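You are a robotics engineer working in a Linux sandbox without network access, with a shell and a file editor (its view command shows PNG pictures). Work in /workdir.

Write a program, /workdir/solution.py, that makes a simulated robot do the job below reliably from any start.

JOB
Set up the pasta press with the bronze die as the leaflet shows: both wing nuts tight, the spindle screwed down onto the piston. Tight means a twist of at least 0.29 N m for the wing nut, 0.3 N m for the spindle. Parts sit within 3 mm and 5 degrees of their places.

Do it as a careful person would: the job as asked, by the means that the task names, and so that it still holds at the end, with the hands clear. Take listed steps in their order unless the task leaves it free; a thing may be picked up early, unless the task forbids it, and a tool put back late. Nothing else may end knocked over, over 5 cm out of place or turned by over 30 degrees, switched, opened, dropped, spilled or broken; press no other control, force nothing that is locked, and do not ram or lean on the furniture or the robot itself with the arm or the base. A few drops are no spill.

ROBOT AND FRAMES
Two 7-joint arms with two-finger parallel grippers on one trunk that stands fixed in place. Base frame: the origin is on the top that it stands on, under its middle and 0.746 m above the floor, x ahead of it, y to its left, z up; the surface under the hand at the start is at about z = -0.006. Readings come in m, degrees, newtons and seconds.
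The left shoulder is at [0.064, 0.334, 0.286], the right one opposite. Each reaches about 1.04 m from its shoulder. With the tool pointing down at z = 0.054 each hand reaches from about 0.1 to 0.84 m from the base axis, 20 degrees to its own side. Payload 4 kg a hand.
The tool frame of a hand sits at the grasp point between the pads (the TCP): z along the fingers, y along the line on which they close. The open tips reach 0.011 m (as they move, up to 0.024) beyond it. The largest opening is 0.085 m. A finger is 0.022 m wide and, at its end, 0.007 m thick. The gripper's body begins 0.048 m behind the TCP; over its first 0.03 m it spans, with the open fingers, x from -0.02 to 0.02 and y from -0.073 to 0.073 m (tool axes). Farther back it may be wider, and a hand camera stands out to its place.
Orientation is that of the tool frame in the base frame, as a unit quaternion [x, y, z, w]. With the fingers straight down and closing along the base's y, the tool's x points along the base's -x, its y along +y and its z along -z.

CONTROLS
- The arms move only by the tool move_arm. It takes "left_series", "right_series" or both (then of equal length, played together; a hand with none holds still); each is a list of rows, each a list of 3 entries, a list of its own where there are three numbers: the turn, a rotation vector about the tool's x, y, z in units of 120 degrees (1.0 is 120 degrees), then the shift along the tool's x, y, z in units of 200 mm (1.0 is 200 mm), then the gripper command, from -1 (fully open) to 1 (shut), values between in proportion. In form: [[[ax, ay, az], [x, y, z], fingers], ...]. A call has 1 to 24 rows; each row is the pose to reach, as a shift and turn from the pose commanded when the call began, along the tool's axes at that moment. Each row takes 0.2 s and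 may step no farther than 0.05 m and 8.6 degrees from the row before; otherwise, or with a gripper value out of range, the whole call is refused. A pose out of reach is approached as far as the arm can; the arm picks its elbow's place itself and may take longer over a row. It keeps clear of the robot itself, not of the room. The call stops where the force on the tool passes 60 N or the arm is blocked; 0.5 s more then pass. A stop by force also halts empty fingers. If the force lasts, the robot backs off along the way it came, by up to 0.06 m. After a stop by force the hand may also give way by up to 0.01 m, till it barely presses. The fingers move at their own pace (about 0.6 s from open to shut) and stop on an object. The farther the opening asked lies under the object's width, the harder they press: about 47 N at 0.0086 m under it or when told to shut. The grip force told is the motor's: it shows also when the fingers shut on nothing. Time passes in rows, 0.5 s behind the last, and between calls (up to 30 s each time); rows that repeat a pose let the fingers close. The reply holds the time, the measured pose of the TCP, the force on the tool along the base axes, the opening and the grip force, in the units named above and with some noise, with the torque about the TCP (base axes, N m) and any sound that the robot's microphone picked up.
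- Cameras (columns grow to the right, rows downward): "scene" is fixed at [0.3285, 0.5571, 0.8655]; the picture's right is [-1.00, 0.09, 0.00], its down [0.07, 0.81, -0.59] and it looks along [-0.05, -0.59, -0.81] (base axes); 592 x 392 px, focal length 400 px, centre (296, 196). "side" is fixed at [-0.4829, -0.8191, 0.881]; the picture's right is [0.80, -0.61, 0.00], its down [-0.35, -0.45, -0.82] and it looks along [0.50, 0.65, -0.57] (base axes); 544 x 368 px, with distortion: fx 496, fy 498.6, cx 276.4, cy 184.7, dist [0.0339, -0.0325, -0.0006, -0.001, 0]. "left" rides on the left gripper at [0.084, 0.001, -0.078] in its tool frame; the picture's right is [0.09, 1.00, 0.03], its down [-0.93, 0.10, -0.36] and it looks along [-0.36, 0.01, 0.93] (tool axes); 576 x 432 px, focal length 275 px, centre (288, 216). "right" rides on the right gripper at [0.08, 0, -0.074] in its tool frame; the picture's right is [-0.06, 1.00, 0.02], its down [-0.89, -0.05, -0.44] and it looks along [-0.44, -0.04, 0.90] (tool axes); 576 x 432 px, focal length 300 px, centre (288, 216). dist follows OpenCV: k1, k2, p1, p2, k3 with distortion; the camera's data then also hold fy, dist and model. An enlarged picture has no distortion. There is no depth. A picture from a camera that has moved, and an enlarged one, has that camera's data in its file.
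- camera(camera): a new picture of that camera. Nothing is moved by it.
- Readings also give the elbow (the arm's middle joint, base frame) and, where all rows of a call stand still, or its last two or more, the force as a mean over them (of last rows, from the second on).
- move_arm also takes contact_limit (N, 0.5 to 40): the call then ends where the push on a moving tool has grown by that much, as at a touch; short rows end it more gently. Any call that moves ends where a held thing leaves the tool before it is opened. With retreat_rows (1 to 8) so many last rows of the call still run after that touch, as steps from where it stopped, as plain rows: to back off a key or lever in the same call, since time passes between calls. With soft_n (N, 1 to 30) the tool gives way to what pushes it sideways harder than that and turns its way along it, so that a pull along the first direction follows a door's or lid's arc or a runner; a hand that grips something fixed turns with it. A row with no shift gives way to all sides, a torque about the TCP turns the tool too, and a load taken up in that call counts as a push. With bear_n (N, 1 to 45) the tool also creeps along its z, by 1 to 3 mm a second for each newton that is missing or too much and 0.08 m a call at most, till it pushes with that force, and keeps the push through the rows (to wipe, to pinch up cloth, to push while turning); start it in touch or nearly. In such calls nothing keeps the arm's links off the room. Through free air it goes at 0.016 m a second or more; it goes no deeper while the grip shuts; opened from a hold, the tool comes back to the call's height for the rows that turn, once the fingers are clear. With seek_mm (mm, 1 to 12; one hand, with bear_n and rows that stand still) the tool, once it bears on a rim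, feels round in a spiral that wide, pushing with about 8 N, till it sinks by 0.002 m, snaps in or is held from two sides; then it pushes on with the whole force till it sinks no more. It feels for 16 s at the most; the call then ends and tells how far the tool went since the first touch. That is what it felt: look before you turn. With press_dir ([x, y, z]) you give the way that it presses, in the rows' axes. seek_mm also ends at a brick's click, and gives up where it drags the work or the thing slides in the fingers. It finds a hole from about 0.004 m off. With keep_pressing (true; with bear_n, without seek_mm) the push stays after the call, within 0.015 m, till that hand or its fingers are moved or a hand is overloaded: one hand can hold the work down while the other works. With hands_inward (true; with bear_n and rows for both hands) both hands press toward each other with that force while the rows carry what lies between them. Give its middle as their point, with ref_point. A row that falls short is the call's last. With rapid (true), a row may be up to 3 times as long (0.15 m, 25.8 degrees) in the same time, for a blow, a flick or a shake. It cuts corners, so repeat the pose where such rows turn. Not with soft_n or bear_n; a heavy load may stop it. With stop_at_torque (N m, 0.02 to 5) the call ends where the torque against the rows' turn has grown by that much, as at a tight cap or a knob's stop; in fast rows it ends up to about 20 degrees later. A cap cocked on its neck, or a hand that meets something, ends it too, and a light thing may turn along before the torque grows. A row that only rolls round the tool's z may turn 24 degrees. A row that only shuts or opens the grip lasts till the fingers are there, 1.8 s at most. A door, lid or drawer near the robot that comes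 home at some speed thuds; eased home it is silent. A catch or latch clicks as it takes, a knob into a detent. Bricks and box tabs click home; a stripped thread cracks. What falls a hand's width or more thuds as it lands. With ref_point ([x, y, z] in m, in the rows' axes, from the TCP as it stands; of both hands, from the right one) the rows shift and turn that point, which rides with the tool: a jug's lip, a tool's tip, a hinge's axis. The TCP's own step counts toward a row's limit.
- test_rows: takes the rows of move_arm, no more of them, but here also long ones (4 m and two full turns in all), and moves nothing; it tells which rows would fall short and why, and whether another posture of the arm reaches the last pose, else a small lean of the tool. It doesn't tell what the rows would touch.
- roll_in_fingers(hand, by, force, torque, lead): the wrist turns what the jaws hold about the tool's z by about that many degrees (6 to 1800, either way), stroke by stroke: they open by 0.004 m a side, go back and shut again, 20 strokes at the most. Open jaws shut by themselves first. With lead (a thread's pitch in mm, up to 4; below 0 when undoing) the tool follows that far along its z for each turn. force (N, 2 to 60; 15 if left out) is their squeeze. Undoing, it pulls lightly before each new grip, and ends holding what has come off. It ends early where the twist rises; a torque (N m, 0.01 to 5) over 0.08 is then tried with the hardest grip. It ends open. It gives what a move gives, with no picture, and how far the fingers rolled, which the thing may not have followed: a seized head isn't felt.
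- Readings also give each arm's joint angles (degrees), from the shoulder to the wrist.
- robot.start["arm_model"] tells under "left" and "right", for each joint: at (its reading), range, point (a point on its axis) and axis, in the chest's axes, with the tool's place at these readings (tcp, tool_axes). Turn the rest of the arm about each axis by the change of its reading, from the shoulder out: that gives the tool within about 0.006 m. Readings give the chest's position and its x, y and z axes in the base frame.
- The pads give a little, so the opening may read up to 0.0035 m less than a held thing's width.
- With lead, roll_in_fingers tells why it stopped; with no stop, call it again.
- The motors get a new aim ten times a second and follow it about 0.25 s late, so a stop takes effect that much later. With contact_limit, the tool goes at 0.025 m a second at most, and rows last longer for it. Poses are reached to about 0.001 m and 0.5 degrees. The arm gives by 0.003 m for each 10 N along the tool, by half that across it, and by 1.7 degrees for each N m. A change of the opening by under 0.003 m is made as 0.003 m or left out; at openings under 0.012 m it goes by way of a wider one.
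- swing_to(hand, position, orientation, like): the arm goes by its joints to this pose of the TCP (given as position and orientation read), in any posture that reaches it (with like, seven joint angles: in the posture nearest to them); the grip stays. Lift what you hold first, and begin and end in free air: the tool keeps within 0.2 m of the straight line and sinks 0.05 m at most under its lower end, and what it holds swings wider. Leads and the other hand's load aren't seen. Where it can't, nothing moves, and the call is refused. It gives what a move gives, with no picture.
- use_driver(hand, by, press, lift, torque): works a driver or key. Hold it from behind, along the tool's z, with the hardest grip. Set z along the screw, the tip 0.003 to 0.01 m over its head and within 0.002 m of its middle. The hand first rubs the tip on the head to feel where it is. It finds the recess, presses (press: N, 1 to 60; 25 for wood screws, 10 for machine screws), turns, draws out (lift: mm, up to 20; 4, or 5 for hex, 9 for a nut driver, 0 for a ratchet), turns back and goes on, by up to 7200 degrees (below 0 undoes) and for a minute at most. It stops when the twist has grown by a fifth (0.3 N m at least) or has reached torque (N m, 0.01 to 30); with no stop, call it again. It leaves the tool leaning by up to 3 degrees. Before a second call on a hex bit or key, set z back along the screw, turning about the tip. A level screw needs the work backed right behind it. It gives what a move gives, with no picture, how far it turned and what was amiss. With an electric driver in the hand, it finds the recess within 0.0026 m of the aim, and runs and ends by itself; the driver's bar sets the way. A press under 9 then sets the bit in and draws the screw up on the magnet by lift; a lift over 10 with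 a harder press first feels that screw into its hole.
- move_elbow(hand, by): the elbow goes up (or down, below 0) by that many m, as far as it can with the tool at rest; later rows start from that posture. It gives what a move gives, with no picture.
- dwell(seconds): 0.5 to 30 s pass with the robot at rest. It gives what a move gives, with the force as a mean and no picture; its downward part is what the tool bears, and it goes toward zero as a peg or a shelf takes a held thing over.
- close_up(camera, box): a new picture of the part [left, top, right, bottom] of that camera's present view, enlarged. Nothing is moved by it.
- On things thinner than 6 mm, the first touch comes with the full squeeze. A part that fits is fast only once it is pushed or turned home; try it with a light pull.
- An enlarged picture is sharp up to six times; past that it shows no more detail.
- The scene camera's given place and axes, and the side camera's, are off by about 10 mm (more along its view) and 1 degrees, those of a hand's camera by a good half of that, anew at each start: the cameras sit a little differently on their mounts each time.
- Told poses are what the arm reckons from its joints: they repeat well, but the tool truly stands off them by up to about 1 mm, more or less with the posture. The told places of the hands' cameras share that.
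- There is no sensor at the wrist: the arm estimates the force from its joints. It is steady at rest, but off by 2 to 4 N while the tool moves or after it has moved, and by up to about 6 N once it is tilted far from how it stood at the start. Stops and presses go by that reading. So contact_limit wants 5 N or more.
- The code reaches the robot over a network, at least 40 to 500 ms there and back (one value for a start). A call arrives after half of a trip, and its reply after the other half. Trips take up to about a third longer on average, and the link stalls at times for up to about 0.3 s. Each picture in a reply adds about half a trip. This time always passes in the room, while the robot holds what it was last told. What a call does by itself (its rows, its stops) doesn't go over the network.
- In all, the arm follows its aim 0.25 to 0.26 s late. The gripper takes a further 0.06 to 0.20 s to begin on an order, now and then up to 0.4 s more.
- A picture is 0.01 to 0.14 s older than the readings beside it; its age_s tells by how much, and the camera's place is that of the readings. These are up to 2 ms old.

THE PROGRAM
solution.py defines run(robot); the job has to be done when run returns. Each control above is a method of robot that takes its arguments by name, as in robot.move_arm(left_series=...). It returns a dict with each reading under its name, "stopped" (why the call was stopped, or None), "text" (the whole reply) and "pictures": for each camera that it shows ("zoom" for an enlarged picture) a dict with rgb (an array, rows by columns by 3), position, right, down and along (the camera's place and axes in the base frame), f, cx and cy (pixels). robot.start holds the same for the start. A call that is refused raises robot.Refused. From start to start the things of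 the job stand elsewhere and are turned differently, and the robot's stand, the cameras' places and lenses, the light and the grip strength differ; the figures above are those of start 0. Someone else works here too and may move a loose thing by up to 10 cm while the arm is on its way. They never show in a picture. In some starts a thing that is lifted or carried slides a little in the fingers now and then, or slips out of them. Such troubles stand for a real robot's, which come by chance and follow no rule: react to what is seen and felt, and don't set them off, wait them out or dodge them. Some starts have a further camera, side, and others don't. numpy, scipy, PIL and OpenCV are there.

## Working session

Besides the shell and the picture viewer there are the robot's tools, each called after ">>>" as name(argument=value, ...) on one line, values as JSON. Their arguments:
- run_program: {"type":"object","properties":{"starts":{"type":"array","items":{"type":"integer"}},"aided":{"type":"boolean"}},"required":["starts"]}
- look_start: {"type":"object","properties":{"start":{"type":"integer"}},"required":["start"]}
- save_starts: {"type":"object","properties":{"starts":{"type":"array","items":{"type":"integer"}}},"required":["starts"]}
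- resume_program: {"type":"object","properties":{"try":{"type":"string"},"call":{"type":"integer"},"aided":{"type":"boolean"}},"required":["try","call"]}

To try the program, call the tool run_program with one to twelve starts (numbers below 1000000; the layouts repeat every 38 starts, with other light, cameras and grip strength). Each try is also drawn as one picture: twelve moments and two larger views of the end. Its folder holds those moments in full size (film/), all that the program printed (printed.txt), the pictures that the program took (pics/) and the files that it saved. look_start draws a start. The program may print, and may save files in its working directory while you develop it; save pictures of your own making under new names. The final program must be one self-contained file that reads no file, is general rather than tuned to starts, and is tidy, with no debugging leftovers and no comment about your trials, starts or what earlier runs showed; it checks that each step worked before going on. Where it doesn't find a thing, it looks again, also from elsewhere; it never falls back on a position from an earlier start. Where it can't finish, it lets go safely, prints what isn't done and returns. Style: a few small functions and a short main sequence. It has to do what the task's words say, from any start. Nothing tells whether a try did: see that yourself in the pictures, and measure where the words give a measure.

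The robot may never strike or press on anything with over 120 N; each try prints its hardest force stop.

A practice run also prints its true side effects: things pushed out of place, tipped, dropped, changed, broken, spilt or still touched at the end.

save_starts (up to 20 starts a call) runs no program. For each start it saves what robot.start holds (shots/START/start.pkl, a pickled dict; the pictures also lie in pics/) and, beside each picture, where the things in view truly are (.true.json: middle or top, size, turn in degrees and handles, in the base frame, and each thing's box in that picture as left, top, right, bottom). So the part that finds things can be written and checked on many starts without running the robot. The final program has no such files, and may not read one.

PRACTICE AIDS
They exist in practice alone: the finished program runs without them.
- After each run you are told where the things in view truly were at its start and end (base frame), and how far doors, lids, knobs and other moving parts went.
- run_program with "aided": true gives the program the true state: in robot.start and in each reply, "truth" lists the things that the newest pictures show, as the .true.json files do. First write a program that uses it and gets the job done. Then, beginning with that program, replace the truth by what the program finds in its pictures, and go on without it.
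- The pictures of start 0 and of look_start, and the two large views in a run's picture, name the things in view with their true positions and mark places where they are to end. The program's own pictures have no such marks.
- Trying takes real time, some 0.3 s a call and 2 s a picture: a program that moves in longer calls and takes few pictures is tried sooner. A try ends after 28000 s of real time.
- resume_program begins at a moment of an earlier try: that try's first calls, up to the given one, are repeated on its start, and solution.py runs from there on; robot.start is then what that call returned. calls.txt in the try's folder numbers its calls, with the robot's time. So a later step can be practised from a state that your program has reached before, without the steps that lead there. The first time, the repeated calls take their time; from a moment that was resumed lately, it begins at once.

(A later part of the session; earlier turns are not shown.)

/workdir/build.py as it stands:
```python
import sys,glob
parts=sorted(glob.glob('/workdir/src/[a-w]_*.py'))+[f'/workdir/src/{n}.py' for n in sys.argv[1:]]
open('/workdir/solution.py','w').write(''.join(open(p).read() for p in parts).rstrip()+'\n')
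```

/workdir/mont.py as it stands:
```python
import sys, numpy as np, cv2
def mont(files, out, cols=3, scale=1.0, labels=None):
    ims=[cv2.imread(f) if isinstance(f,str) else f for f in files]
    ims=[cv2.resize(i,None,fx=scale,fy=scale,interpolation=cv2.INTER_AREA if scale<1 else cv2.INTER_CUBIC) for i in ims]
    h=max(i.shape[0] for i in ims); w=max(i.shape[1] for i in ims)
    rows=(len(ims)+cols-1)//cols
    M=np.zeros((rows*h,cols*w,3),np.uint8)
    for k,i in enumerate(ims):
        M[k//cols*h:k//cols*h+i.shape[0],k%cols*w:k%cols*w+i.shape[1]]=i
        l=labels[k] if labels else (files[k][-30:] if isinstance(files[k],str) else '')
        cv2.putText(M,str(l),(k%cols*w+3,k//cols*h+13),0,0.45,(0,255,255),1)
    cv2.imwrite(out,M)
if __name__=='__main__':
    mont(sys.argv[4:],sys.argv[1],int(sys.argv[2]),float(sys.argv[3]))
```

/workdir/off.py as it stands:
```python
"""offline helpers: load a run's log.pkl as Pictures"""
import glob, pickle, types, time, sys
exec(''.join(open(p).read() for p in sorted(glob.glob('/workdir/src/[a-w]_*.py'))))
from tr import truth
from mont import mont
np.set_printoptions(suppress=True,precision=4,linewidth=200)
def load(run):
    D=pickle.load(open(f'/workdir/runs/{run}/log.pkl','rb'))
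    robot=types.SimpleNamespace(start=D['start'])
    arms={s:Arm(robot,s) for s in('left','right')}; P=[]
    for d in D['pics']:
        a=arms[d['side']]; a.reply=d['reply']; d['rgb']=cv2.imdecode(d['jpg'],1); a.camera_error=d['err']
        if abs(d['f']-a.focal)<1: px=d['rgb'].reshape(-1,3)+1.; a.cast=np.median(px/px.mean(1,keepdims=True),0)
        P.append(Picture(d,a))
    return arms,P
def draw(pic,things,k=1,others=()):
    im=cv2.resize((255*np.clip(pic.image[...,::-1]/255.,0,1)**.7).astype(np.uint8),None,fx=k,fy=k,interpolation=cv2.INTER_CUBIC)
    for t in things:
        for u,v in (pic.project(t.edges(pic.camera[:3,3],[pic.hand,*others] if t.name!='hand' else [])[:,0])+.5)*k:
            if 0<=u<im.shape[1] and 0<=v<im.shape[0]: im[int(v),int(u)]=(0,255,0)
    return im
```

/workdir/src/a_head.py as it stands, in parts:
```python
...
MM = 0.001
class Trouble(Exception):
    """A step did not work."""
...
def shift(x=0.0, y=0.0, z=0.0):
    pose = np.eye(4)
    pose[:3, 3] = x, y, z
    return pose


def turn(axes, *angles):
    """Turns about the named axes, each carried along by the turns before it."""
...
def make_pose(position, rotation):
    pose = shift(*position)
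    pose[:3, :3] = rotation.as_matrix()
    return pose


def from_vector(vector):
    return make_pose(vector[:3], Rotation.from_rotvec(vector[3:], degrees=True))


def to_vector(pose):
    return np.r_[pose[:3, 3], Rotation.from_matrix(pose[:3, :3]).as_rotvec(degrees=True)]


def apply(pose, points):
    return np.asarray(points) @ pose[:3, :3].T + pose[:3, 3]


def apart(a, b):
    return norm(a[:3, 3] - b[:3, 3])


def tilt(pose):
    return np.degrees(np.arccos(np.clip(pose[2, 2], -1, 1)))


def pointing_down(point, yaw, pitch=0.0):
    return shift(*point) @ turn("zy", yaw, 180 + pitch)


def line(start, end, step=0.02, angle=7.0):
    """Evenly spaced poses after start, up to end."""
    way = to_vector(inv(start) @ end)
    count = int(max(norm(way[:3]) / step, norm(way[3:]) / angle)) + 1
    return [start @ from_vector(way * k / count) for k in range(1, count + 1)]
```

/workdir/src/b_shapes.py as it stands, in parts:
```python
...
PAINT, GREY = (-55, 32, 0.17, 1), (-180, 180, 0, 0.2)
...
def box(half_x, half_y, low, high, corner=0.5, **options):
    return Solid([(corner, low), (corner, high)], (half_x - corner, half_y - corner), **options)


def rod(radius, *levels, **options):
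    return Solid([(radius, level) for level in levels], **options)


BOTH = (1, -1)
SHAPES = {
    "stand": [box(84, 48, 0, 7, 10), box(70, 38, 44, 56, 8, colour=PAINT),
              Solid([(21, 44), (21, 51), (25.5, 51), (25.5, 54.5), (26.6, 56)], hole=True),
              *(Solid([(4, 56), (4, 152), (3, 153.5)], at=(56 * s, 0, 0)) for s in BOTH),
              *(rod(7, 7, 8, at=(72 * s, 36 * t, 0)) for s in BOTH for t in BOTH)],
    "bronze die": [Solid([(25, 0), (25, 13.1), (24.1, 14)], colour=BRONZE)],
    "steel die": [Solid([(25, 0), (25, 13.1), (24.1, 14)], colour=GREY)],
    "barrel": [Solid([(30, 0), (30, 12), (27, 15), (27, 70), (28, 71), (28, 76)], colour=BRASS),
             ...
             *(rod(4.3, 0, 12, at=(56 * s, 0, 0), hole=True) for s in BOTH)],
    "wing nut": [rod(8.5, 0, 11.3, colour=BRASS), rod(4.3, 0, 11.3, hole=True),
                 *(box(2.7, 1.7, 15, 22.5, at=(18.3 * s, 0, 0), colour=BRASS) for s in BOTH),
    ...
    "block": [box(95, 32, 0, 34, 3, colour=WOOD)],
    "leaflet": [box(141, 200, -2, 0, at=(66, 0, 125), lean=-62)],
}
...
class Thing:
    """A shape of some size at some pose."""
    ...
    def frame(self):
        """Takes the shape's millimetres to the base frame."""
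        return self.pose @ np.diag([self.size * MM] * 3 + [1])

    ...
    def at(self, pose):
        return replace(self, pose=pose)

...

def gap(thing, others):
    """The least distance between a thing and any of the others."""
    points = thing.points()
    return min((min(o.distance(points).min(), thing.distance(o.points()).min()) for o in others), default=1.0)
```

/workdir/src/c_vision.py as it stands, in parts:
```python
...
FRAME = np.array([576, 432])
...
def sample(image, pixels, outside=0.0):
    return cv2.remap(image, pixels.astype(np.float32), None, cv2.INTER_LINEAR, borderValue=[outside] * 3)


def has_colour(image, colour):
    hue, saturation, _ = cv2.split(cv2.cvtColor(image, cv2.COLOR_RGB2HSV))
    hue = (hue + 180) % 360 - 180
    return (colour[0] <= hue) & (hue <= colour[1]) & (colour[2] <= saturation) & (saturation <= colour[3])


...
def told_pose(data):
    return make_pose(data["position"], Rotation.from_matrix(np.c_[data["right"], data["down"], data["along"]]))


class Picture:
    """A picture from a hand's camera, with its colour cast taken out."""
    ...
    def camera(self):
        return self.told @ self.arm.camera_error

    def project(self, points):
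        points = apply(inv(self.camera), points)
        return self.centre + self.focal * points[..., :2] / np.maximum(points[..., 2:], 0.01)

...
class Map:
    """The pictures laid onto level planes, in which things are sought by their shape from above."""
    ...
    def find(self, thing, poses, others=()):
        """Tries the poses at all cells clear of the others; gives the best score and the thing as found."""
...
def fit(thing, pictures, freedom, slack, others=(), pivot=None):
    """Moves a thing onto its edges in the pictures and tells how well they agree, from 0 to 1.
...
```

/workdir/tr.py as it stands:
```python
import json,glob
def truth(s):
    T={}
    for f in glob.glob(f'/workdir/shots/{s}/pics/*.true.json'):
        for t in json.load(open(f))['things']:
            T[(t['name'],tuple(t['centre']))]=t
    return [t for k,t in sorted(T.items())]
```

View /workdir/v/a.png

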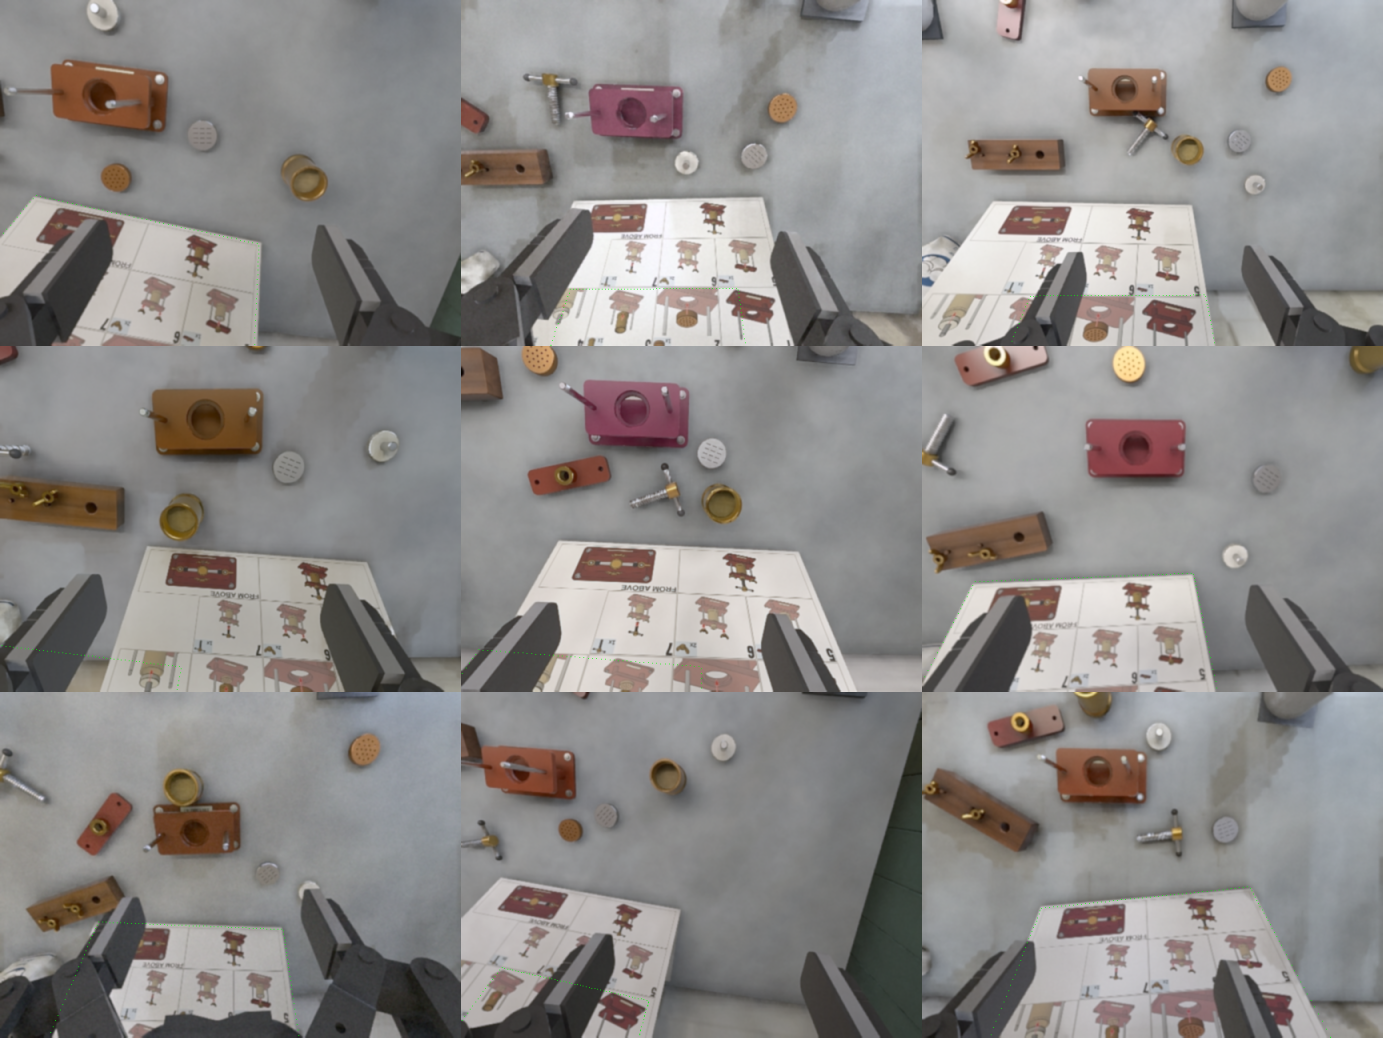

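```bash
cd /workdir && cat > t7.py <<'EOF'
from off import *
cal=pickle.load(open('cal.pkl','rb'))
ims=[]
for s,x,y,yaw,z in [(10,.516,-.008,0,1.02),(14,.46,.116,12,1.05),(1,.504,-.028,-12,1.08)]:
    pose,size,err=cal[s]
    arms,P=load(f'007_start{s}')
    for k in arms: arms[k].camera_error=err[k]
    th=Thing('leaflet',shift(x,y,pose[2,3])@turn('z',yaw),z)
    print(fit(th,P[:3]+P[10:13],[.01,.01,0,0,0,3,.03],.006),to_vector(th.pose),th.size)
    u,v=np.meshgrid(np.arange(220,-220,-1),np.arange(300,-20,-1)); g=np.dstack([v*np.sin(np.radians(28)),u,v*np.cos(np.radians(28))])
    ims.append(sample(P[11].image,P[11].project(apply(th.frame,g)))[...,::-1].clip(0,255).astype(np.uint8))
    m=has_colour(sample(P[11].image,P[11].project(apply(th.frame,g))),PAINT)&(v<85)&(v>3)&(u<0)&(u>-190); print(np.percentile(u[m],[.5,99.5]),np.percentile(v[m],[.5,99.5]))
mont(ims,'v/a.png',3,1)
EOF
python3 t7.py
```

```text
0.897642340847285 [ 0.5193 -0.0102 -0.002   0.      0.      0.2093] 1.0173708832432165
[-152.  -40.] [13. 77.]
0.6765154296964613 [ 0.4597  0.1174 -0.0004  0.      0.     10.9342] 1.0541760038335592
[-151.  -48.] [14. 77.]
0.9015172505213709 [  0.5043  -0.0277   0.0002   0.       0.     -11.0257] 1.0908736025877865
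[-152.  -39.] [12. 78.]
```

```bash
cd /workdir && python3 - <<'EOF'
import re
p='src/b_shapes.py'; s=open(p).read()
s=s.replace('''"leaflet": [box(141, 200, -2, 0, at=(66, 0, 125), lean=-62)]''','''"leaflet": [box(141, 200, -2, 0, at=(66, 0, 125), lean=-62),
                box(33, 56, -10, 0, at=(21, -95, 40), lean=-62, colour=PAINT)]''')
s=s[:s.index('def gap(')]+'''def gap(thing, others):
    """The least distance between a thing and any of the others."""
    points, least = thing.points(), 1.0
    for other in others:
        distance = other.distance(points).min()
        least = min(least, distance, thing.distance(other.points()).min() if distance < 0.04 else 1.0)
    return least


'''
open(p,'w').write(s)
p='src/c_vision.py'; s=open(p).read()
open(p,'w').write(s)
EOF
cat > src/d_arm.py <<'EOF'
# ---------------------------------------------------------------- arms

SHOULDER = np.array([0.06, 0.33, 0.286])
UPPER_ARM, FOREARM, WRIST = 0.4208, 0.3143, 0.3095
FULLY_OPEN = 0.085
TOUCH = 8


def finger_reach(opening):
    """How far the fingertips stand out beyond the TCP."""
    return np.sqrt(0.05715 ** 2 - (opening / 2 - 0.0062) ** 2) - 0.0328


@functools.cache
def hand_shape(opening):
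    half, tip = opening / 2 / MM, finger_reach(opening) / MM
    solids = [box(20, 44, -90, -48, 5), rod(40, -125, -105, -85), rod(47, *range(-365, -120, 30)),
              box(20, 20, -104, -62, 5, at=(83, 0, 0)), box(25, 45, -155, -120, 5, at=(57, 0, 0)),
              box(12, 18, -102, -62, 3, at=(-45, 0, 0))]
    for s in BOTH:
        solids += [box(11, 3.3, tip - 38, tip, at=(0, s * (half + 3.3), 0)),
                   box(8, 3.3, tip - 42, tip - 6, at=(0, s * (half + 9.6), 0)),
                   box(18, 17, -60, tip - 40, 3, at=(0, s * (half + 17), 0)),
                   box(18, 12, -100, tip - 58, 3, at=(0, s * (50 + 0.28 * half), 0))]
    return Thing("hand", solids=solids)


def colour_cast(data):
    pixels = data["rgb"].reshape(-1, 3) + 1.0
    return np.median(pixels / pixels.mean(axis=1, keepdims=True), axis=0)


class Arm:
    """One arm with its camera. load is the thing in its fingers, at its pose in the tool frame."""

    def __init__(self, robot, side):
        self.robot, self.side, self.sign = robot, side, 1 if side == "left" else -1
        self.reply, self.grip, self.load = robot.start, FULLY_OPEN, None
        self.shoulder = SHOULDER * [1, self.sign, 1]
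        data = robot.start["pictures"][side]
        self.mount, self.focal, self.cast = inv(self.pose) @ told_pose(data), data["f"], colour_cast(data)
        self.camera_error = np.eye(4)

    def reading(self, name):
        return np.array(self.reply[f"{self.side}_{name}"])

    @property
    def pose(self):
        return make_pose(self.reading("position"), Rotation.from_quat(self.reading("orientation")))

    @property
    def opening(self):
        return float(self.reading("gripper_width"))

    @property
    def hand(self):
        return hand_shape(self.opening).at(self.pose)

    def wrist(self, pose):
        return apply(pose, [0, 0, -WRIST]) - self.shoulder

    def polar(self, pose):
        """A pose as the wrist's heading, reach and height, the tool's lean, and its roll from the heading."""
        x, y, z = self.wrist(pose)
        heading = np.degrees(np.arctan2(y, x))
        relative = turn("xz", 180, -heading) @ pose
        return np.r_[heading, np.hypot(x, y), z, Rotation.from_matrix(relative[:3, :3]).as_euler("XYZ", degrees=True)]

    def joints_for(self, pose):
        """Roughly the joint angles that reach a pose with the elbow up."""
        heading, reach, height, *_, roll = self.polar(pose)
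        cosine = (reach ** 2 + height ** 2 - UPPER_ARM ** 2 - FOREARM ** 2) / (2 * UPPER_ARM * FOREARM)
        bend = np.arccos(np.clip(cosine, -1, 1))
        lean = np.arctan2(reach, height) - np.arctan2(FOREARM * np.sin(bend), UPPER_ARM + FOREARM * np.cos(bend))
        lean, bend = np.degrees([lean, bend])
        flex = tilt(turn("yz", -lean - bend, -heading) @ pose)
        return np.array([-self.sign * heading, lean, 0, bend, 0, flex, self.sign * roll])

    def reaches(self, pose):
        heading, _, _, bend, _, flex, roll = abs(self.joints_for(pose))
        return heading < 120 and 15 < bend < 142 and flex < 113 and roll < 160 and norm(self.wrist(pose)[:2]) > 0.15

    def arc(self, *stops):
        """Poses that lead from stop to stop round the shoulder and never roll the wrist through its limit."""
        def pose(heading, reach, height, *angles):
            wrist = shift(*self.shoulder) @ turn("z", heading) @ shift(reach, 0, height)
            return wrist @ turn("xxyz", 180, *angles) @ shift(z=WRIST)

        path = []
        for first, last in itertools.pairwise(map(self.polar, stops)):
            samples = [pose(*values) for values in np.linspace(first, last, 21)]
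            count = 20 * max(stride(a, b) for a, b in itertools.pairwise(samples))
            path += [pose(*values) for values in np.linspace(first, last, int(count) + 2)[1:]]
        return path

    def rows(self, poses):
        ways = [to_vector(inv(self.pose) @ pose) for pose in poses]
        fingers = float(np.clip(1 - 2 * self.grip / FULLY_OPEN, -1, 1))
        return {f"{self.side}_series": [[list(way[3:] / 120), list(way[:3] / 0.2), fingers] for way in ways]}

    def can_follow(self, *stops):
        path = self.arc(self.pose, *stops)
        chosen = np.linspace(len(path) - 1, 0, 24).astype(int)[::-1]
        return "short" not in self.robot.test_rows(**self.rows([path[k] for k in chosen]))["text"]

    def run(self, poses, **options):
        """Takes the TCP through the poses, a row for each; gives the reason if it was stopped."""
        while poses:
            poses = line(self.pose, poses[0]) + poses[1:]
            self.reply, poses = self.robot.move_arm(**self.rows(poses[:24]), **options), poses[24:]
            if self.reply["stopped"] or (poses and apart(self.pose, poses[0]) > 0.08):
                return self.reply["stopped"] or "out of reach"
        return None

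    def go(self, poses, within=3 * MM, **options):
        """Runs through the poses and makes sure of the last."""
        for way in (poses, poses[-1:], poses[-1:], poses[-1:]):
            if reason := self.run(way, **options):
                raise Trouble(f"the {self.side} arm stopped: {reason}")
            if apart(self.pose, poses[-1]) < within:
                return
        if apart(self.pose, poses[-1]) > 3 * MM:
            raise Trouble(f"the {self.side} arm fell short")

    def set_grip(self, opening):
        self.grip = opening
        self.run([self.pose] * 3)

    def swing(self, pose):
        """Goes to the pose in the posture that joints_for assumes."""
        orientation = Rotation.from_matrix(pose[:3, :3]).as_quat()
        self.reply = self.robot.swing_to(hand=self.side, position=list(pose[:3, 3]), orientation=list(orientation),
                                         like=list(self.joints_for(pose)))

    def viewpoint(self, target, distance, yaw, pitch):
        """The tool pose that has the target in the middle of the picture."""
        return pointing_down(target, yaw * self.sign, pitch) @ shift(*-apply(self.mount, [0, 0, distance]))

    def look(self, target=None, width=None):
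        """A whole picture, or one that is about so wide round a target."""
        if width is None:
            data = self.robot.camera(camera=self.side)["pictures"][self.side]
            self.cast = colour_cast(data)
            return Picture(data, self)
        x, y, depth = apply(inv(self.pose @ self.mount @ self.camera_error), target)
        half = FRAME / 2 * np.clip(width * self.focal / depth / FRAME[0], 1 / 6, 1)
        middle = np.clip(FRAME / 2 + self.focal * np.array([x, y]) / depth, half, FRAME - half)
        reply = self.robot.close_up(camera=self.side, box=np.r_[middle - half, middle + half].tolist())
        return Picture(reply["pictures"]["zoom"], self)


EOF
python3 - <<'EOF'
p='/workdir/src/a_head.py'; s=open(p).read()
s=s[:s.index('def line(')]+'''def stride(start, end, step=0.035, angle=8.0):
    """How many rows the way from start to end takes."""
    way = to_vector(inv(start) @ end)
    return max(norm(way[:3]) / step, norm(way[3:]) / angle)


def line(start, end, step=0.04, angle=8.4):
    """Evenly spaced poses after start, up to end."""
    way, count = to_vector(inv(start) @ end), int(stride(start, end, step, angle)) + 1
    return [start @ from_vector(way * k / count) for k in range(1, count + 1)]


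'''
open(p,'w').write(s)
EOF
python3 - <<'EOF'
import os; os.chdir('/workdir'); import sys; sys.path.insert(0,'.')
from off import *
arms,P=load('007_start1')
for a in arms.values():
    print(a.joints_for(pointing_down([.38,.28*a.sign,.36],0)),a.joints_for(pointing_down([.2,-.1*a.sign,.25],90*a.sign)))
h=hand_shape(.05).at(pointing_down([.3,0,.05],0)); print(len(h.points()))
O=[Thing(n,shift(.3,.1*k-.4,0)) for k,n in enumerate(SHAPES)]
t=time.time(); 
for i in range(20): gap(h,O)
print((time.time()-t)/20)
t=time.time(); p=a.arc(pointing_down([.38,-.28,.36],0),pointing_down([.2,.1,.2],-90)); print(len(p),time.time()-t)
EOF
```

```text
[  8.8807   1.6047   0.      95.1807   0.      83.2146 171.1193] [71.9657 22.346   0.     89.2537  0.     68.4003 18.0343]
[  8.8807   1.6047   0.      95.1807   0.      83.2146 171.1193] [71.9657 22.346   0.     89.2537  0.     68.4003 18.0343]
2108
0.004748678207397461
16 0.004876613616943359
```

```bash
cd /workdir && cat > src/e_bench.py <<'EOF'
# ---------------------------------------------------------------- the bench

HALF_ROUND, ALL_ROUND = range(0, 180, 4), range(0, 360, 6)

# The tilts at which a thing may rest, each with the turns that are worth trying.
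FACES = {
    "stand": {0: HALF_ROUND},
    "leaflet": {0: range(-24, 25, 2)},
    "block": {0: HALF_ROUND},
    "barrel": {0: [0]},
    "yoke": {0: HALF_ROUND},
    "bronze die": {0: [0]},
    "spindle": {0: HALF_ROUND, 85.5: ALL_ROUND},
    "piston": {0: [0]},
    "steel die": {0: [0]},
    "wing nut": {0: HALF_ROUND},
}
SEEN = 0.4


def faces(thing, level=0.0):
    """The poses in which a thing may rest at some level, with their turns."""
    poses = []
    for angle, yaws in FACES[thing.name].items():
        points = thing.at(turn("x", angle)).points()
        offset = shift(y=-points[:, 1].mean(), z=-points[:, 2].min()) if angle else shift()
        poses.append((shift(z=level) @ offset @ turn("x", angle), yaws))
    return poses


class Bench:
    """The two arms, and what they have seen of the things on the table."""

    def __init__(self, robot):
        self.arms = [Arm(robot, "left"), Arm(robot, "right")]
        self.stand = Thing("stand", shift(x=0.3) @ turn("z", 90))
        self.trunk = Thing("trunk", solids=[rod(60, 0, 60, 120), *(rod(55, *range(0, 700, 50), at=(60, 330 * s, 0)) for s in BOTH)])
        self.fixed, self.built, self.loose = [], [], []

    @property
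    def table(self):
        """The table top, with the walls round it."""
        x, y, z = self.stand.pose[:3, 3]
        return Thing("table", shift(x, y, z), solids=[box(900, 900, -50, 0), box(50, 900, 0, 900, at=(440, 0, 0)),
                                                      box(900, 50, 0, 900, at=(0, 680, 0))])

    def others(self, thing=None):
        return [other for other in self.fixed + self.built + self.loose if other is not thing]

    def partner(self, arm):
        return self.arms[arm is self.arms[0]]

    def obstacles(self, thing=None):
        return [self.table, self.trunk, *self.others(thing)]

    def rest(self, arm):
        return pointing_down([0.4, self.stand.pose[1, 3] + 0.36 * arm.sign, 0.38], 70 * arm.sign)

    def park(self, arm):
        if apart(arm.pose, self.rest(arm)) > 0.02:
            self.fly(arm, self.rest(arm))

    def fly(self, arm, goal):
        """Takes the hand to the goal, just high enough to clear everything."""
        def raised(pose, level):
            return shift(z=max(level - pose[2, 3], 0)) @ pose

        def clear(pose):
            return all(gap(body.at(pose @ body.pose), self.obstacles()) > 0.02 for body in bodies)

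        bodies = [hand_shape(arm.opening), hand_shape(arm.grip)] + [arm.load] * bool(arm.load)
        for level in np.arange(0.06, 0.42, 0.03):
            stops = raised(arm.pose, level), raised(goal, level)
            if all(map(clear, [stops[0], *arm.arc(*stops)])):
                break
        arm.go(arm.arc(arm.pose, *stops, goal))

    def travel(self, arm, goal):
        self.park(self.partner(arm))
        self.fly(arm, goal)

    def view(self, arm, target, distance, yaw, pitch, width=None):
        """A picture of the target, from as near to the wished direction as the arm can get."""
        for more_yaw, more_pitch in sorted(itertools.product(range(-180, 180, 20), range(-40, 41, 10)), key=norm):
            pose = arm.viewpoint(target, distance, yaw + more_yaw, pitch + more_pitch)
            if arm.reaches(pose) and gap(arm.hand.at(pose), self.obstacles()) > 0.03:
                self.travel(arm, pose)
                return arm.look(target, width)
        raise Trouble("there is no way to look")

    def find_stand(self):
        """Finds the stand, which also gives the parts' size, and calibrates both cameras on it."""
        pictures = [self.view(self.arms[0], [x, 0, 0], 0.5, 0, 20) for x in (0.4, 0.2)]
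        _, self.stand = Map(pictures, self.stand.pose[:3, 3], (0.22, 0.4), 0.003).find(self.stand, faces(self.stand))
        self.fixed = [self.stand]
        for arm in self.arms:
            pictures = [p for p in pictures if p.arm is arm]
            for distance, yaw, pitch in [(0.32, 0, 30), (0.34, 20, -20), (0.27, 60, 0), (0.34, 135, -20), (0.3, 150, 20), (0.27, 195, 0), (0.27, 260, 0)]:
                pictures.append(self.view(arm, self.stand.spot(z=85)[:3, 3], distance, yaw, pitch, 0.26))
            for slack in (0.018, 0.008, 0.004):
                agreement = fit(self.stand, pictures, [0.02, 0.02, 0.01, 0, 0, 5, 0.03] + [0.005] * 3 + [0.6] * 3, slack)
            if agreement < 0.55:
                raise Trouble("the stand was not found")

    def survey(self):
        """A map of the whole table."""
        middle = self.stand.pose[:3, 3]
        pictures = [self.view(arm, middle + [x, y * arm.sign, 0], 0.48, yaw, pitch) for arm in self.arms[::-1]
                    for x, y, yaw, pitch in [(-0.12, 0.1, 0, 25), (0.1, 0.1, 0, 10), (0.12, 0.33, 30, 15), (-0.08, 0.33, 40, 30)]]
        return Map(pictures, middle, (0.36, 0.6), 0.002)

    def take_stock(self):
        table = self.survey()
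        sheets = [Thing("leaflet", size=size) for size in np.arange(0.93, 1.15, 0.03)]
        self.fixed = [self.stand, max((table.find(s, faces(s), [self.stand]) for s in sheets), key=lambda f: f[0])[1]]
        for name in ("block", "barrel", "yoke", "bronze die", "spindle", "piston", "steel die"):
            thing = Thing(name, size=self.stand.size)
            self.loose.append(table.find(thing, faces(thing), self.others())[1])

    def nearest_arm(self, point):
        return min(self.arms, key=lambda arm: abs(norm((point - arm.shoulder)[:2]) - 0.42))

    def close_views(self, point):
        return [self.view(self.nearest_arm(point), point, 0.32, yaw, pitch, 0.3) for yaw, pitch in [(10, 20), (150, 0)]]

    def named(self, name):
        return [thing for thing in self.loose if thing.name == name]

    def find_nuts(self):
        block, = self.named("block")
        pictures = self.close_views(block.spot(z=34)[:3, 3])
        near = Map(pictures, block.pose[:3, 3], (0.12, 0.12), 0.001)
        for _ in BOTH:
            nut = Thing("wing nut", size=block.size)
            _, nut = near.find(nut, faces(nut, 34 * MM * block.size), self.others(block))
            fit(nut, pictures, [0.003, 0.003, 0.001, 0, 0, 10], 0.003, self.others(block))
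            self.loose.append(nut)


EOF
cat > src/f_handling.py <<'EOF'
# ---------------------------------------------------------------- handling

ANY_WAY = range(0, 360, 15)

# Where a part may be held: the level, how far the tips go past it, the width there, the turns of the hand.
HOLDS = {
    "bronze die": [(10, 3.5, 50, ANY_WAY)],
    "barrel": [(66, 10, 56, ANY_WAY)],
    "piston": [(29, 8, 14, ANY_WAY)],
    "yoke": [(7, 4, 44, (0, 180))],
    "wing nut": [(18, 7, 42, (90, 270)), (7, 4, 17, (0, 180))],
    "spindle": [(80, 9, 26, (0, 180)), (38, 1, 15, ANY_WAY)],
}


@dataclass
class Grasp:
    """An arm's TCP in the frame of a part, and the opening with which it comes."""
    arm: Arm
    pose: np.ndarray
    width: float
    opening: float

    def room(self, thing_pose, obstacles, opening):
        """The hand's clearance on a part at that pose, and on its way to it and up from it."""
        pose = thing_pose @ self.pose
        way = [p for back in (0.012, 0.045, 0.1) for p in (pose @ shift(z=-back), shift(z=back) @ pose)]
        if tilt(pose) < 125 or abs(pose[2, 1]) > 0.15 or not all(map(self.arm.reaches, [pose, *way])):
            return 0.0
        least = min(gap(hand_shape(width).at(pose), obstacles) for width in (self.width, opening))
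        return 0.0 if least < 0.7 * MM else min(0.015, 8 * least, *(gap(hand_shape(opening).at(p), obstacles) for p in way))


def grasps(arms, thing, leans):
    for (level, bite, width, spins), arm, lean in itertools.product(HOLDS[thing.name], arms, leans):
        level, bite, width = np.array([level, bite, width]) * MM * thing.size
        pose = shift(z=level) @ turn("y", 180 + lean) @ shift(z=bite - finger_reach(width))
        for spin in spins:
            grasp = Grasp(arm, turn("z", spin) @ pose, width, width + 0.012)
            if gap(hand_shape(width + 0.003).at(grasp.pose), [thing.at(shift())]) > 0.5 * MM:
                yield grasp


def plan(bench, thing, goals, leans):
    """The roomiest grasp that brings the thing to one of the goals, with that goal; or None."""
    obstacles = bench.obstacles(thing)

    def merit(grasp, pose, opening):
        room = grasp.room(pose, obstacles, opening)
        _, reach, _, _, _, roll = grasp.arm.polar(pose @ grasp.pose)
        return room > 0.004 and 10 + room / 0.004 - abs(reach - 0.42) / 0.15 - abs(roll) / 400 + tilt(pose @ grasp.pose) / 10

    options = [(merit(grasp, thing.pose, grasp.opening), grasp) for grasp in grasps(bench.arms, thing, leans)]
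    for worth, grasp in sorted(options, key=lambda option: -option[0]):
        if not worth:
            break
        goal = max(goals, key=lambda goal: merit(grasp, goal, grasp.width + 0.008))
        if merit(grasp, goal, grasp.width + 0.008):
            bench.park(bench.partner(grasp.arm))
            if grasp.arm.can_follow(*(shift(z=up) @ pose @ grasp.pose for pose in (thing.pose, goal) for up in (0.1, 0, 0.1))):
                return grasp, goal
    return None


def sight(arm, thing):
    """A close picture of a thing."""
    points = thing.points()
    middle = (points.min(axis=0) + points.max(axis=0)) / 2
    return arm.look(middle, 2.7 * norm(points - middle, axis=1).max() + 0.03)


def pick(bench, thing, grasp):
    arm = grasp.arm
    arm.grip = FULLY_OPEN
    bench.travel(arm, thing.pose @ grasp.pose @ shift(z=-0.1))
    pictures = [sight(arm, thing)]
    if fit(thing, pictures, [0.005, 0.005, 0.0005, 0, 0, 5], 0.008, bench.others(thing)) < SEEN:
        raise Trouble(f"the {thing.name} is no longer where it was")
    arm.grip = grasp.opening
    arm.go([thing.pose @ grasp.pose @ shift(z=-0.035)])
    pictures.append(sight(arm, thing))
    if fit(thing, pictures, [0.005, 0.005, 0.0005, 0, 0, 5], 0.003, bench.others(thing)) < SEEN:
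        raise Trouble(f"the {thing.name} is no longer where it was")
    arm.go(line(arm.pose, thing.pose @ grasp.pose, 0.005), 0.4 * MM, contact_limit=TOUCH + 4)
    arm.set_grip(max(grasp.width - 0.012, 0))
    if abs(arm.opening - grasp.width) > 0.005:
        raise Trouble(f"the fingers missed the {thing.name}")
    bench.loose.remove(thing)
    arm.load = thing.at(inv(arm.pose) @ thing.pose)
    arm.go(line(arm.pose, shift(z=0.05) @ arm.pose, 0.012))


def check_load(bench, arm, slack):
    """Looks how the load sits in the fingers."""
    thing = arm.load.at(arm.pose @ arm.load.pose)
    pivot = arm.pose @ shift(z=finger_reach(arm.opening) - 0.005)
    if fit(thing, [sight(arm, thing)], [0.003, 0.001, 0.001, 0.5, 3, 2], slack, pivot=pivot) < SEEN:
        raise Trouble(f"the {thing.name} has slipped")
    arm.load.pose = inv(arm.pose) @ thing.pose


def bring(bench, arm, goal, entry):
    """Lowers the load towards its goal till it touches; tells how far over the goal it is then."""
    bench.travel(arm, shift(z=entry + 0.025) @ goal @ inv(arm.load.pose))
    check_load(bench, arm, 0.008)
    arm.go([shift(z=entry + 0.005) @ goal @ inv(arm.load.pose)], 0.3 * MM)
    check_load(bench, arm, 0.003)
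    arm.look()
    arm.go([shift(z=entry + 0.003) @ goal @ inv(arm.load.pose)], 0.3 * MM)
    arm.run(line(arm.pose, shift(z=-0.008) @ goal @ inv(arm.load.pose), 1.3 * MM), contact_limit=TOUCH)
    return (arm.pose @ arm.load.pose)[2, 3] - goal[2, 3]


def let_go(arm):
    thing, arm.load = arm.load.at(arm.pose @ arm.load.pose), None
    arm.set_grip(arm.opening + 0.009)
    arm.go(line(arm.pose, arm.pose @ shift(z=-0.06), 0.012))
    return thing


def free_spot(bench, thing):
    """The place on the table with the most room round it."""
    spots = np.array(list(itertools.product(np.arange(0.2, 0.5, 0.01), np.arange(-0.35, 0.35, 0.01), [bench.stand.pose[2, 3]])))
    room = np.min([other.distance(spots + [0, 0, 0.005]) for other in bench.obstacles(thing)[1:]], axis=0)
    reach = np.min([abs(norm((spots - arm.shoulder)[:, :2], axis=1) - 0.42) for arm in bench.arms], axis=0)
    return shift(*spots[np.argmax(np.minimum(room, 0.12) - 0.2 * reach - 0.05 * abs(spots[:, 1] - bench.stand.pose[1, 3]))])


def relay(bench, thing):
    """Stands a thing upright on a free spot."""
    spot = free_spot(bench, thing)
    move = plan(bench, thing, [spot @ turn("z", spin) for spin in ANY_WAY], range(-45, 46, 15))
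    if not move:
        raise Trouble(f"the {thing.name} cannot be reached")
    grasp, goal = move
    pick(bench, thing, grasp)
    bring(bench, grasp.arm, goal, 0)
    thing = let_go(grasp.arm)
    bench.loose.append(thing)
    return thing


EOF
cat > src/dev.py <<'EOF'


# ---- dev hooks
import pickle, time, os
LOG=[]; FITS=[]; T0=time.time()
def V(p):
    v=to_vector(p); yaw=np.degrees(np.arctan2(p[1,0],p[0,0])); return f"[{v[0]*1e3:.1f} {v[1]*1e3:.1f} {v[2]*1e3:.1f} yaw {yaw:.1f} tilt {tilt(p):.1f}]"
_pi=Picture.__init__
def _pinit(self,data,arm):
    _pi(self,data,arm); self.n=len(LOG)
    LOG.append(dict({k:v for k,v in data.items() if k!='rgb'},jpg=cv2.imencode('.png',data['rgb'])[1],side=arm.side,reply={k:v for k,v in arm.reply.items() if k not in('pictures','text','arm_model')},err=arm.camera_error,cast=arm.cast))
Picture.__init__=_pinit
def TT(t): return (t.name,t.pose.copy(),t.size)
_fit=fit
def fit(thing,pictures,freedom,slack,others=(),pivot=None):
    p0=thing.pose; rec=dict(thing=TT(thing),pics=[p.n for p in pictures],freedom=freedom,slack=slack,others=[TT(o) for o in others if o.name in SHAPES],pivot=pivot)
    q=_fit(thing,pictures,freedom,slack,others,pivot); rec.update(out=TT(thing),q=q); FITS.append(rec)
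    print(f"   fit#{len(FITS)-1} {thing.name} p{[p.n for p in pictures]} q={q:.2f} {V(thing.pose)} moved {((thing.pose-p0)[:3,3]*1e3).round(1)} s={thing.size:.3f}")
    return q
_find=Map.find
def _f(self,thing,*a,**k):
    t=time.time(); r=_find(self,thing,*a,**k); print(f"   find {thing.name} {r[0]:.2f} {V(r[1].pose)} {time.time()-t:.1f}s"); return r
Map.find=_f
class Spy:
    def __init__(s,r): s._r=r; s.n=0; s.t=0
    def __getattr__(s,k):
        f=getattr(s._r,k)
        if k in('start','Refused'): return f
        def g(**kw):
            s.n+=1; r=f(**kw); s.t=r.get('time',s.t)
            opts={a:b for a,b in kw.items() if not a.endswith('series')}
            if k in('move_arm','roll_in_fingers','dwell') and (opts or r['stopped'] or 'sound' in r['text']):
                side=kw.get('hand') or ('left' if 'left_series' in kw else 'right' if 'right_series' in kw else s.side); s.side=side
                p=make_pose(r[side+'_position'],Rotation.from_quat(r[side+'_orientation']))
                extra={a:b for a,b in r.items() if not a.startswith(('left','right','chest','text','pictures','time','stopped','truth'))}
                print(f"   c{s.n} t{s.t:.0f} {side[0]} {opts} {V(p)} F{r[side+'_wrist_force']} T{r[side+'_torque']} w{r[side+'_gripper_width']*1e3:.1f} g{r[side+'_grasp_force']}",(r['stopped'] or '')[:90],extra or '')
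            if k=='test_rows' and 'short' in r['text']: print('   ',r['text'])
            return r
        return g
def _wrap(name):
    f=globals().get(name)
    if not f: return
    def sh(a): return f"{a.name}{V(a.pose)}" if isinstance(a,Thing) else f"grasp {a.arm.side} w{a.width*1e3:.0f} {V(a.pose)}" if type(a).__name__=='Grasp' else V(a) if getattr(a,'shape',0)==(4,4) else ' '.join(map(sh,a)) if isinstance(a,tuple) else f"{a:.4f}" if isinstance(a,float) else str(a) if isinstance(a,(str,bool,np.bool_)) or a is None else ''
    def g(*a,**k):
        print(f"> {name} c{SPY.n} t{SPY.t:.0f} r{time.time()-T0:.0f}",sh(a)); r=f(*a,**k)
        if r is not None: print(f"< {name}",sh(r))
        return r
    globals()[name]=g
for _n in 'plan pick bring let_go relay screw install locate recover'.split(): _wrap(_n)
_run=run
def run(robot):
    global SPY
    SPY=Spy(robot)
    np.set_printoptions(suppress=True,linewidth=200)
    try: _run(SPY)
    except Exception:
        import traceback; print('CRASH',traceback.format_exc())
    finally:
        st=dict(robot.start); st['pictures']={k:v for k,v in st['pictures'].items() if k in('left','right')}
        pickle.dump(dict(start=st,pics=LOG,fits=FITS),open('log.pkl','wb'))
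        print('END',f"c{SPY.n} t{SPY.t:.0f} r{time.time()-T0:.0f}")
        print(' '*2500)
EOF
cat > src/x_first.py <<'EOF'
def run(robot):
    bench=Bench(robot)
    for arm in bench.arms: arm.swing(bench.rest(arm))
    bench.find_stand(); bench.take_stock(); bench.find_nuts()
    for name,x,z,entry,spins in [('bronze die',0,51,5,ANY_WAY),('barrel',0,56,9,ANY_WAY),('piston',0,107,25,ANY_WAY),('yoke',0,132,22,(0,180)),('wing nut',56,153.5,0,ANY_WAY)]:
        thing=bench.named(name)[0]
        goals=[bench.stand.spot(x=x,z=z)@turn('z',s) for s in spins]
        move=plan(bench,thing,goals,[0])
        if not move:
            thing=relay(bench,thing); move=plan(bench,thing,goals,[0])
        grasp,goal=move; arm=grasp.arm
        pick(bench,thing,grasp)
        bring(bench,arm,goal,entry*MM*thing.size)
        if name=='wing nut': break
        thing=let_go(arm)
        fit(thing,[sight(arm,thing)],[.003,.003,.003,2,2,2],.004,bench.others())
        print('  IN STAND',apply(inv(bench.stand.frame),thing.pose[:3,3]).round(1))
        bench.built.append(thing)
    pickle.dump(dict(stand=TT(bench.stand),fixed=[TT(t) for t in bench.fixed],built=[TT(t) for t in bench.built],loose=[TT(t) for t in bench.loose],load=TT(arm.load),side=arm.side,err=[a.camera_error for a in bench.arms]),open('state.pkl','wb'))
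EOF
python3 build.py x_first dev
```

```text
(no output)
```

>>> run_program(starts=[0])

```text
start 0: the program ran to its end; ended at 146 s after 60 calls; force stops 0; side effects: none; picture: runs/009_start0/film.png
truly, at the start (base frame, m): bronze die middle [0.089, 0.075, 0.001], turned 174.0 degrees; loaded barrel middle [0.406, 0.305, 0.03], turned 147.0 degrees; piston middle [0.391, 0.14, 0.011], turned 81.0 degrees; yoke middle [0.38, -0.106, 0.008], turned -52.0 degrees; wing nut middle [0.248, -0.236, 0.037], turned -178.0 degrees; wing nut middle [0.243, -0.284, 0.037], turned 12.0 degrees; spindle middle [0.173, -0.332, 0.004], turned 64.0 degrees; flour bag middle [0.552, -0.428, 0.093]; leaflet middle [0.588, 0.045, 0.12], turned -100.0 degrees; flour bag middle [0.565, -0.576, 0.093]; parts block middle [0.245, -0.209, 0.014], turned -75.0 degrees; steel ribbon die middle [0.377, 0.222, 0.001], turned -55.0 degrees
truly, at the end (base frame, m): bronze die middle [0.089, 0.075, 0.001], turned 174.0 degrees; loaded barrel middle [0.406, 0.305, 0.03], turned 147.0 degrees; piston middle [0.391, 0.14, 0.011], turned 81.0 degrees; yoke middle [0.38, -0.106, 0.008], turned -52.0 degrees; wing nut middle [0.248, -0.236, 0.037], turned -178.0 degrees; wing nut middle [0.243, -0.284, 0.037], turned 12.0 degrees; spindle middle [0.173, -0.332, 0.004], turned 64.0 degrees; parts block middle [0.245, -0.209, 0.014], turned -75.0 degrees; flour bag middle [0.552, -0.428, 0.093]; leaflet middle [0.588, 0.045, 0.12], turned -100.0 degrees; flour bag middle [0.565, -0.576, 0.093]
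```

```bash
cd /workdir && cut -c1-260 $(ls -d runs/* | tail -1)/printed.txt
```

```text
   find stand 0.48 [251.0 53.0 0.0 yaw 84.0 tilt 0.0] 0.3s
   fit#0 stand p[0, 1, 2, 3, 4, 5, 6, 7, 8] q=0.71 [253.1 61.5 -5.2 yaw 84.2 tilt 0.0] moved [ 2.1  8.5 -5.2] s=0.956
   fit#1 stand p[0, 1, 2, 3, 4, 5, 6, 7, 8] q=0.74 [253.3 61.6 -6.0 yaw 84.2 tilt 0.0] moved [ 0.2  0.1 -0.8] s=0.951
   fit#2 stand p[0, 1, 2, 3, 4, 5, 6, 7, 8] q=0.74 [253.3 61.6 -6.0 yaw 84.2 tilt 0.0] moved [-0. -0.  0.] s=0.951
   fit#3 stand p[9, 10, 11, 12, 13, 14, 15] q=0.76 [253.0 61.3 -5.9 yaw 84.2 tilt 0.0] moved [-0.3 -0.3  0. ] s=0.954
   fit#4 stand p[9, 10, 11, 12, 13, 14, 15] q=0.76 [253.0 61.3 -6.0 yaw 84.2 tilt 0.0] moved [-0. -0. -0.] s=0.955
   fit#5 stand p[9, 10, 11, 12, 13, 14, 15] q=0.76 [253.0 61.3 -6.0 yaw 84.2 tilt 0.0] moved [-0.  0.  0.] s=0.955
   find leaflet 0.40 [499.0 47.3 -6.0 yaw -10.0 tilt 0.0] 5.8s
   find leaflet 0.47 [499.0 57.3 -6.0 yaw -10.0 tilt 0.0] 2.3s
   find leaflet 0.45 [499.0 61.3 -6.0 yaw -10.0 tilt 0.0] 2.1s
   find leaflet 0.40 [497.0 61.3 -6.0 yaw -10.0 tilt 0.0] 2.1s
   find leaflet 0.32 [501.0 65.3 -6.0 yaw -10.0 tilt 0.0] 0.9s
   find leaflet 0.28 [499.0 69.3 -6.0 yaw -10.0 tilt 0.0] 0.6s
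   find leaflet 0.26 [495.0 37.3 -6.0 yaw -10.0 tilt 0.0] 1.3s
   find leaflet 0.27 [495.0 37.3 -6.0 yaw -10.0 tilt 0.0] 0.6s
   find block 0.90 [245.0 -208.7 -6.0 yaw 104.0 tilt 0.0] 0.4s
   find barrel 0.69 [405.0 305.3 -6.0 yaw 0.0 tilt 0.0] 0.6s
   find yoke 0.72 [379.0 -104.7 -6.0 yaw 128.0 tilt 0.0] 0.4s
   find bronze die 0.93 [87.0 75.3 -6.0 yaw 0.0 tilt 0.0] 0.2s
   find spindle 0.46 [133.4 -316.8 1.1 yaw 66.0 tilt 85.5] 1.9s
   find piston 0.64 [391.0 141.3 -6.0 yaw 0.0 tilt 0.0] 0.3s
   find steel die 0.68 [375.0 221.3 -6.0 yaw 0.0 tilt 0.0] 0.1s
CRASH Traceback (most recent call last):
  File "solution.py", line 943, in run
    try: _run(SPY)
         ~~~~^^^^^
  File "solution.py", line 873, in run
    bench.find_stand(); bench.take_stock(); bench.find_nuts()
                                            ~~~~~~~~~~~~~~~^^
  File "solution.py", line 719, in find_nuts
    pictures = self.close_views(block.spot(z=34)[:3, 3])
  File "solution.py", line 712, in close_views
    return [self.view(self.nearest_arm(point), point, 0.32, yaw, pitch, 0.3) for yaw, pitch in [(10, 20), (150, 0)]]
            ~~~~~~~~~^^^^^^^^^^^^^^^^^^^^^^^^^^^^^^^^^^^^^^^^^^^^^^^^^^^^^^^
  File "solution.py", line 675, in view
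    self.travel(arm, pose)
    ~~~~~~~~~~~^^^^^^^^^^^
  File "solution.py", line 668, in travel
    self.fly(arm, goal)
    ~~~~~~~~^^^^^^^^^^^
  File "solution.py", line 664, in fly
    arm.go(arm.arc(arm.pose, *stops, goal))
    ~~~~~~^^^^^^^^^^^^^^^^^^^^^^^^^^^^^^^^^
  File "solution.py", line 560, in go
    raise Trouble(f"the {self.side} arm fell short")
<run_path>.Trouble: the left arm fell short

END c60 t145 r132
                                                                                                                                                                                                                                                                    
```

```bash
cd /workdir && tail -5 runs/009_start0/calls.txt; ls runs/009_start0/film | head -20
```

```text
56 139.2 s move_arm
57 142.2 s move_arm
58 143.2 s move_arm
59 144.3 s move_arm
60 145.3 s move_arm
00_0s.png
01_14s.png
02_20s.png
03_33s.png
04_50s.png
05_55s.png
06_69s.png
07_76s.png
08_91s.png
09_104s.png
10_110s.png
11_146s.png
```

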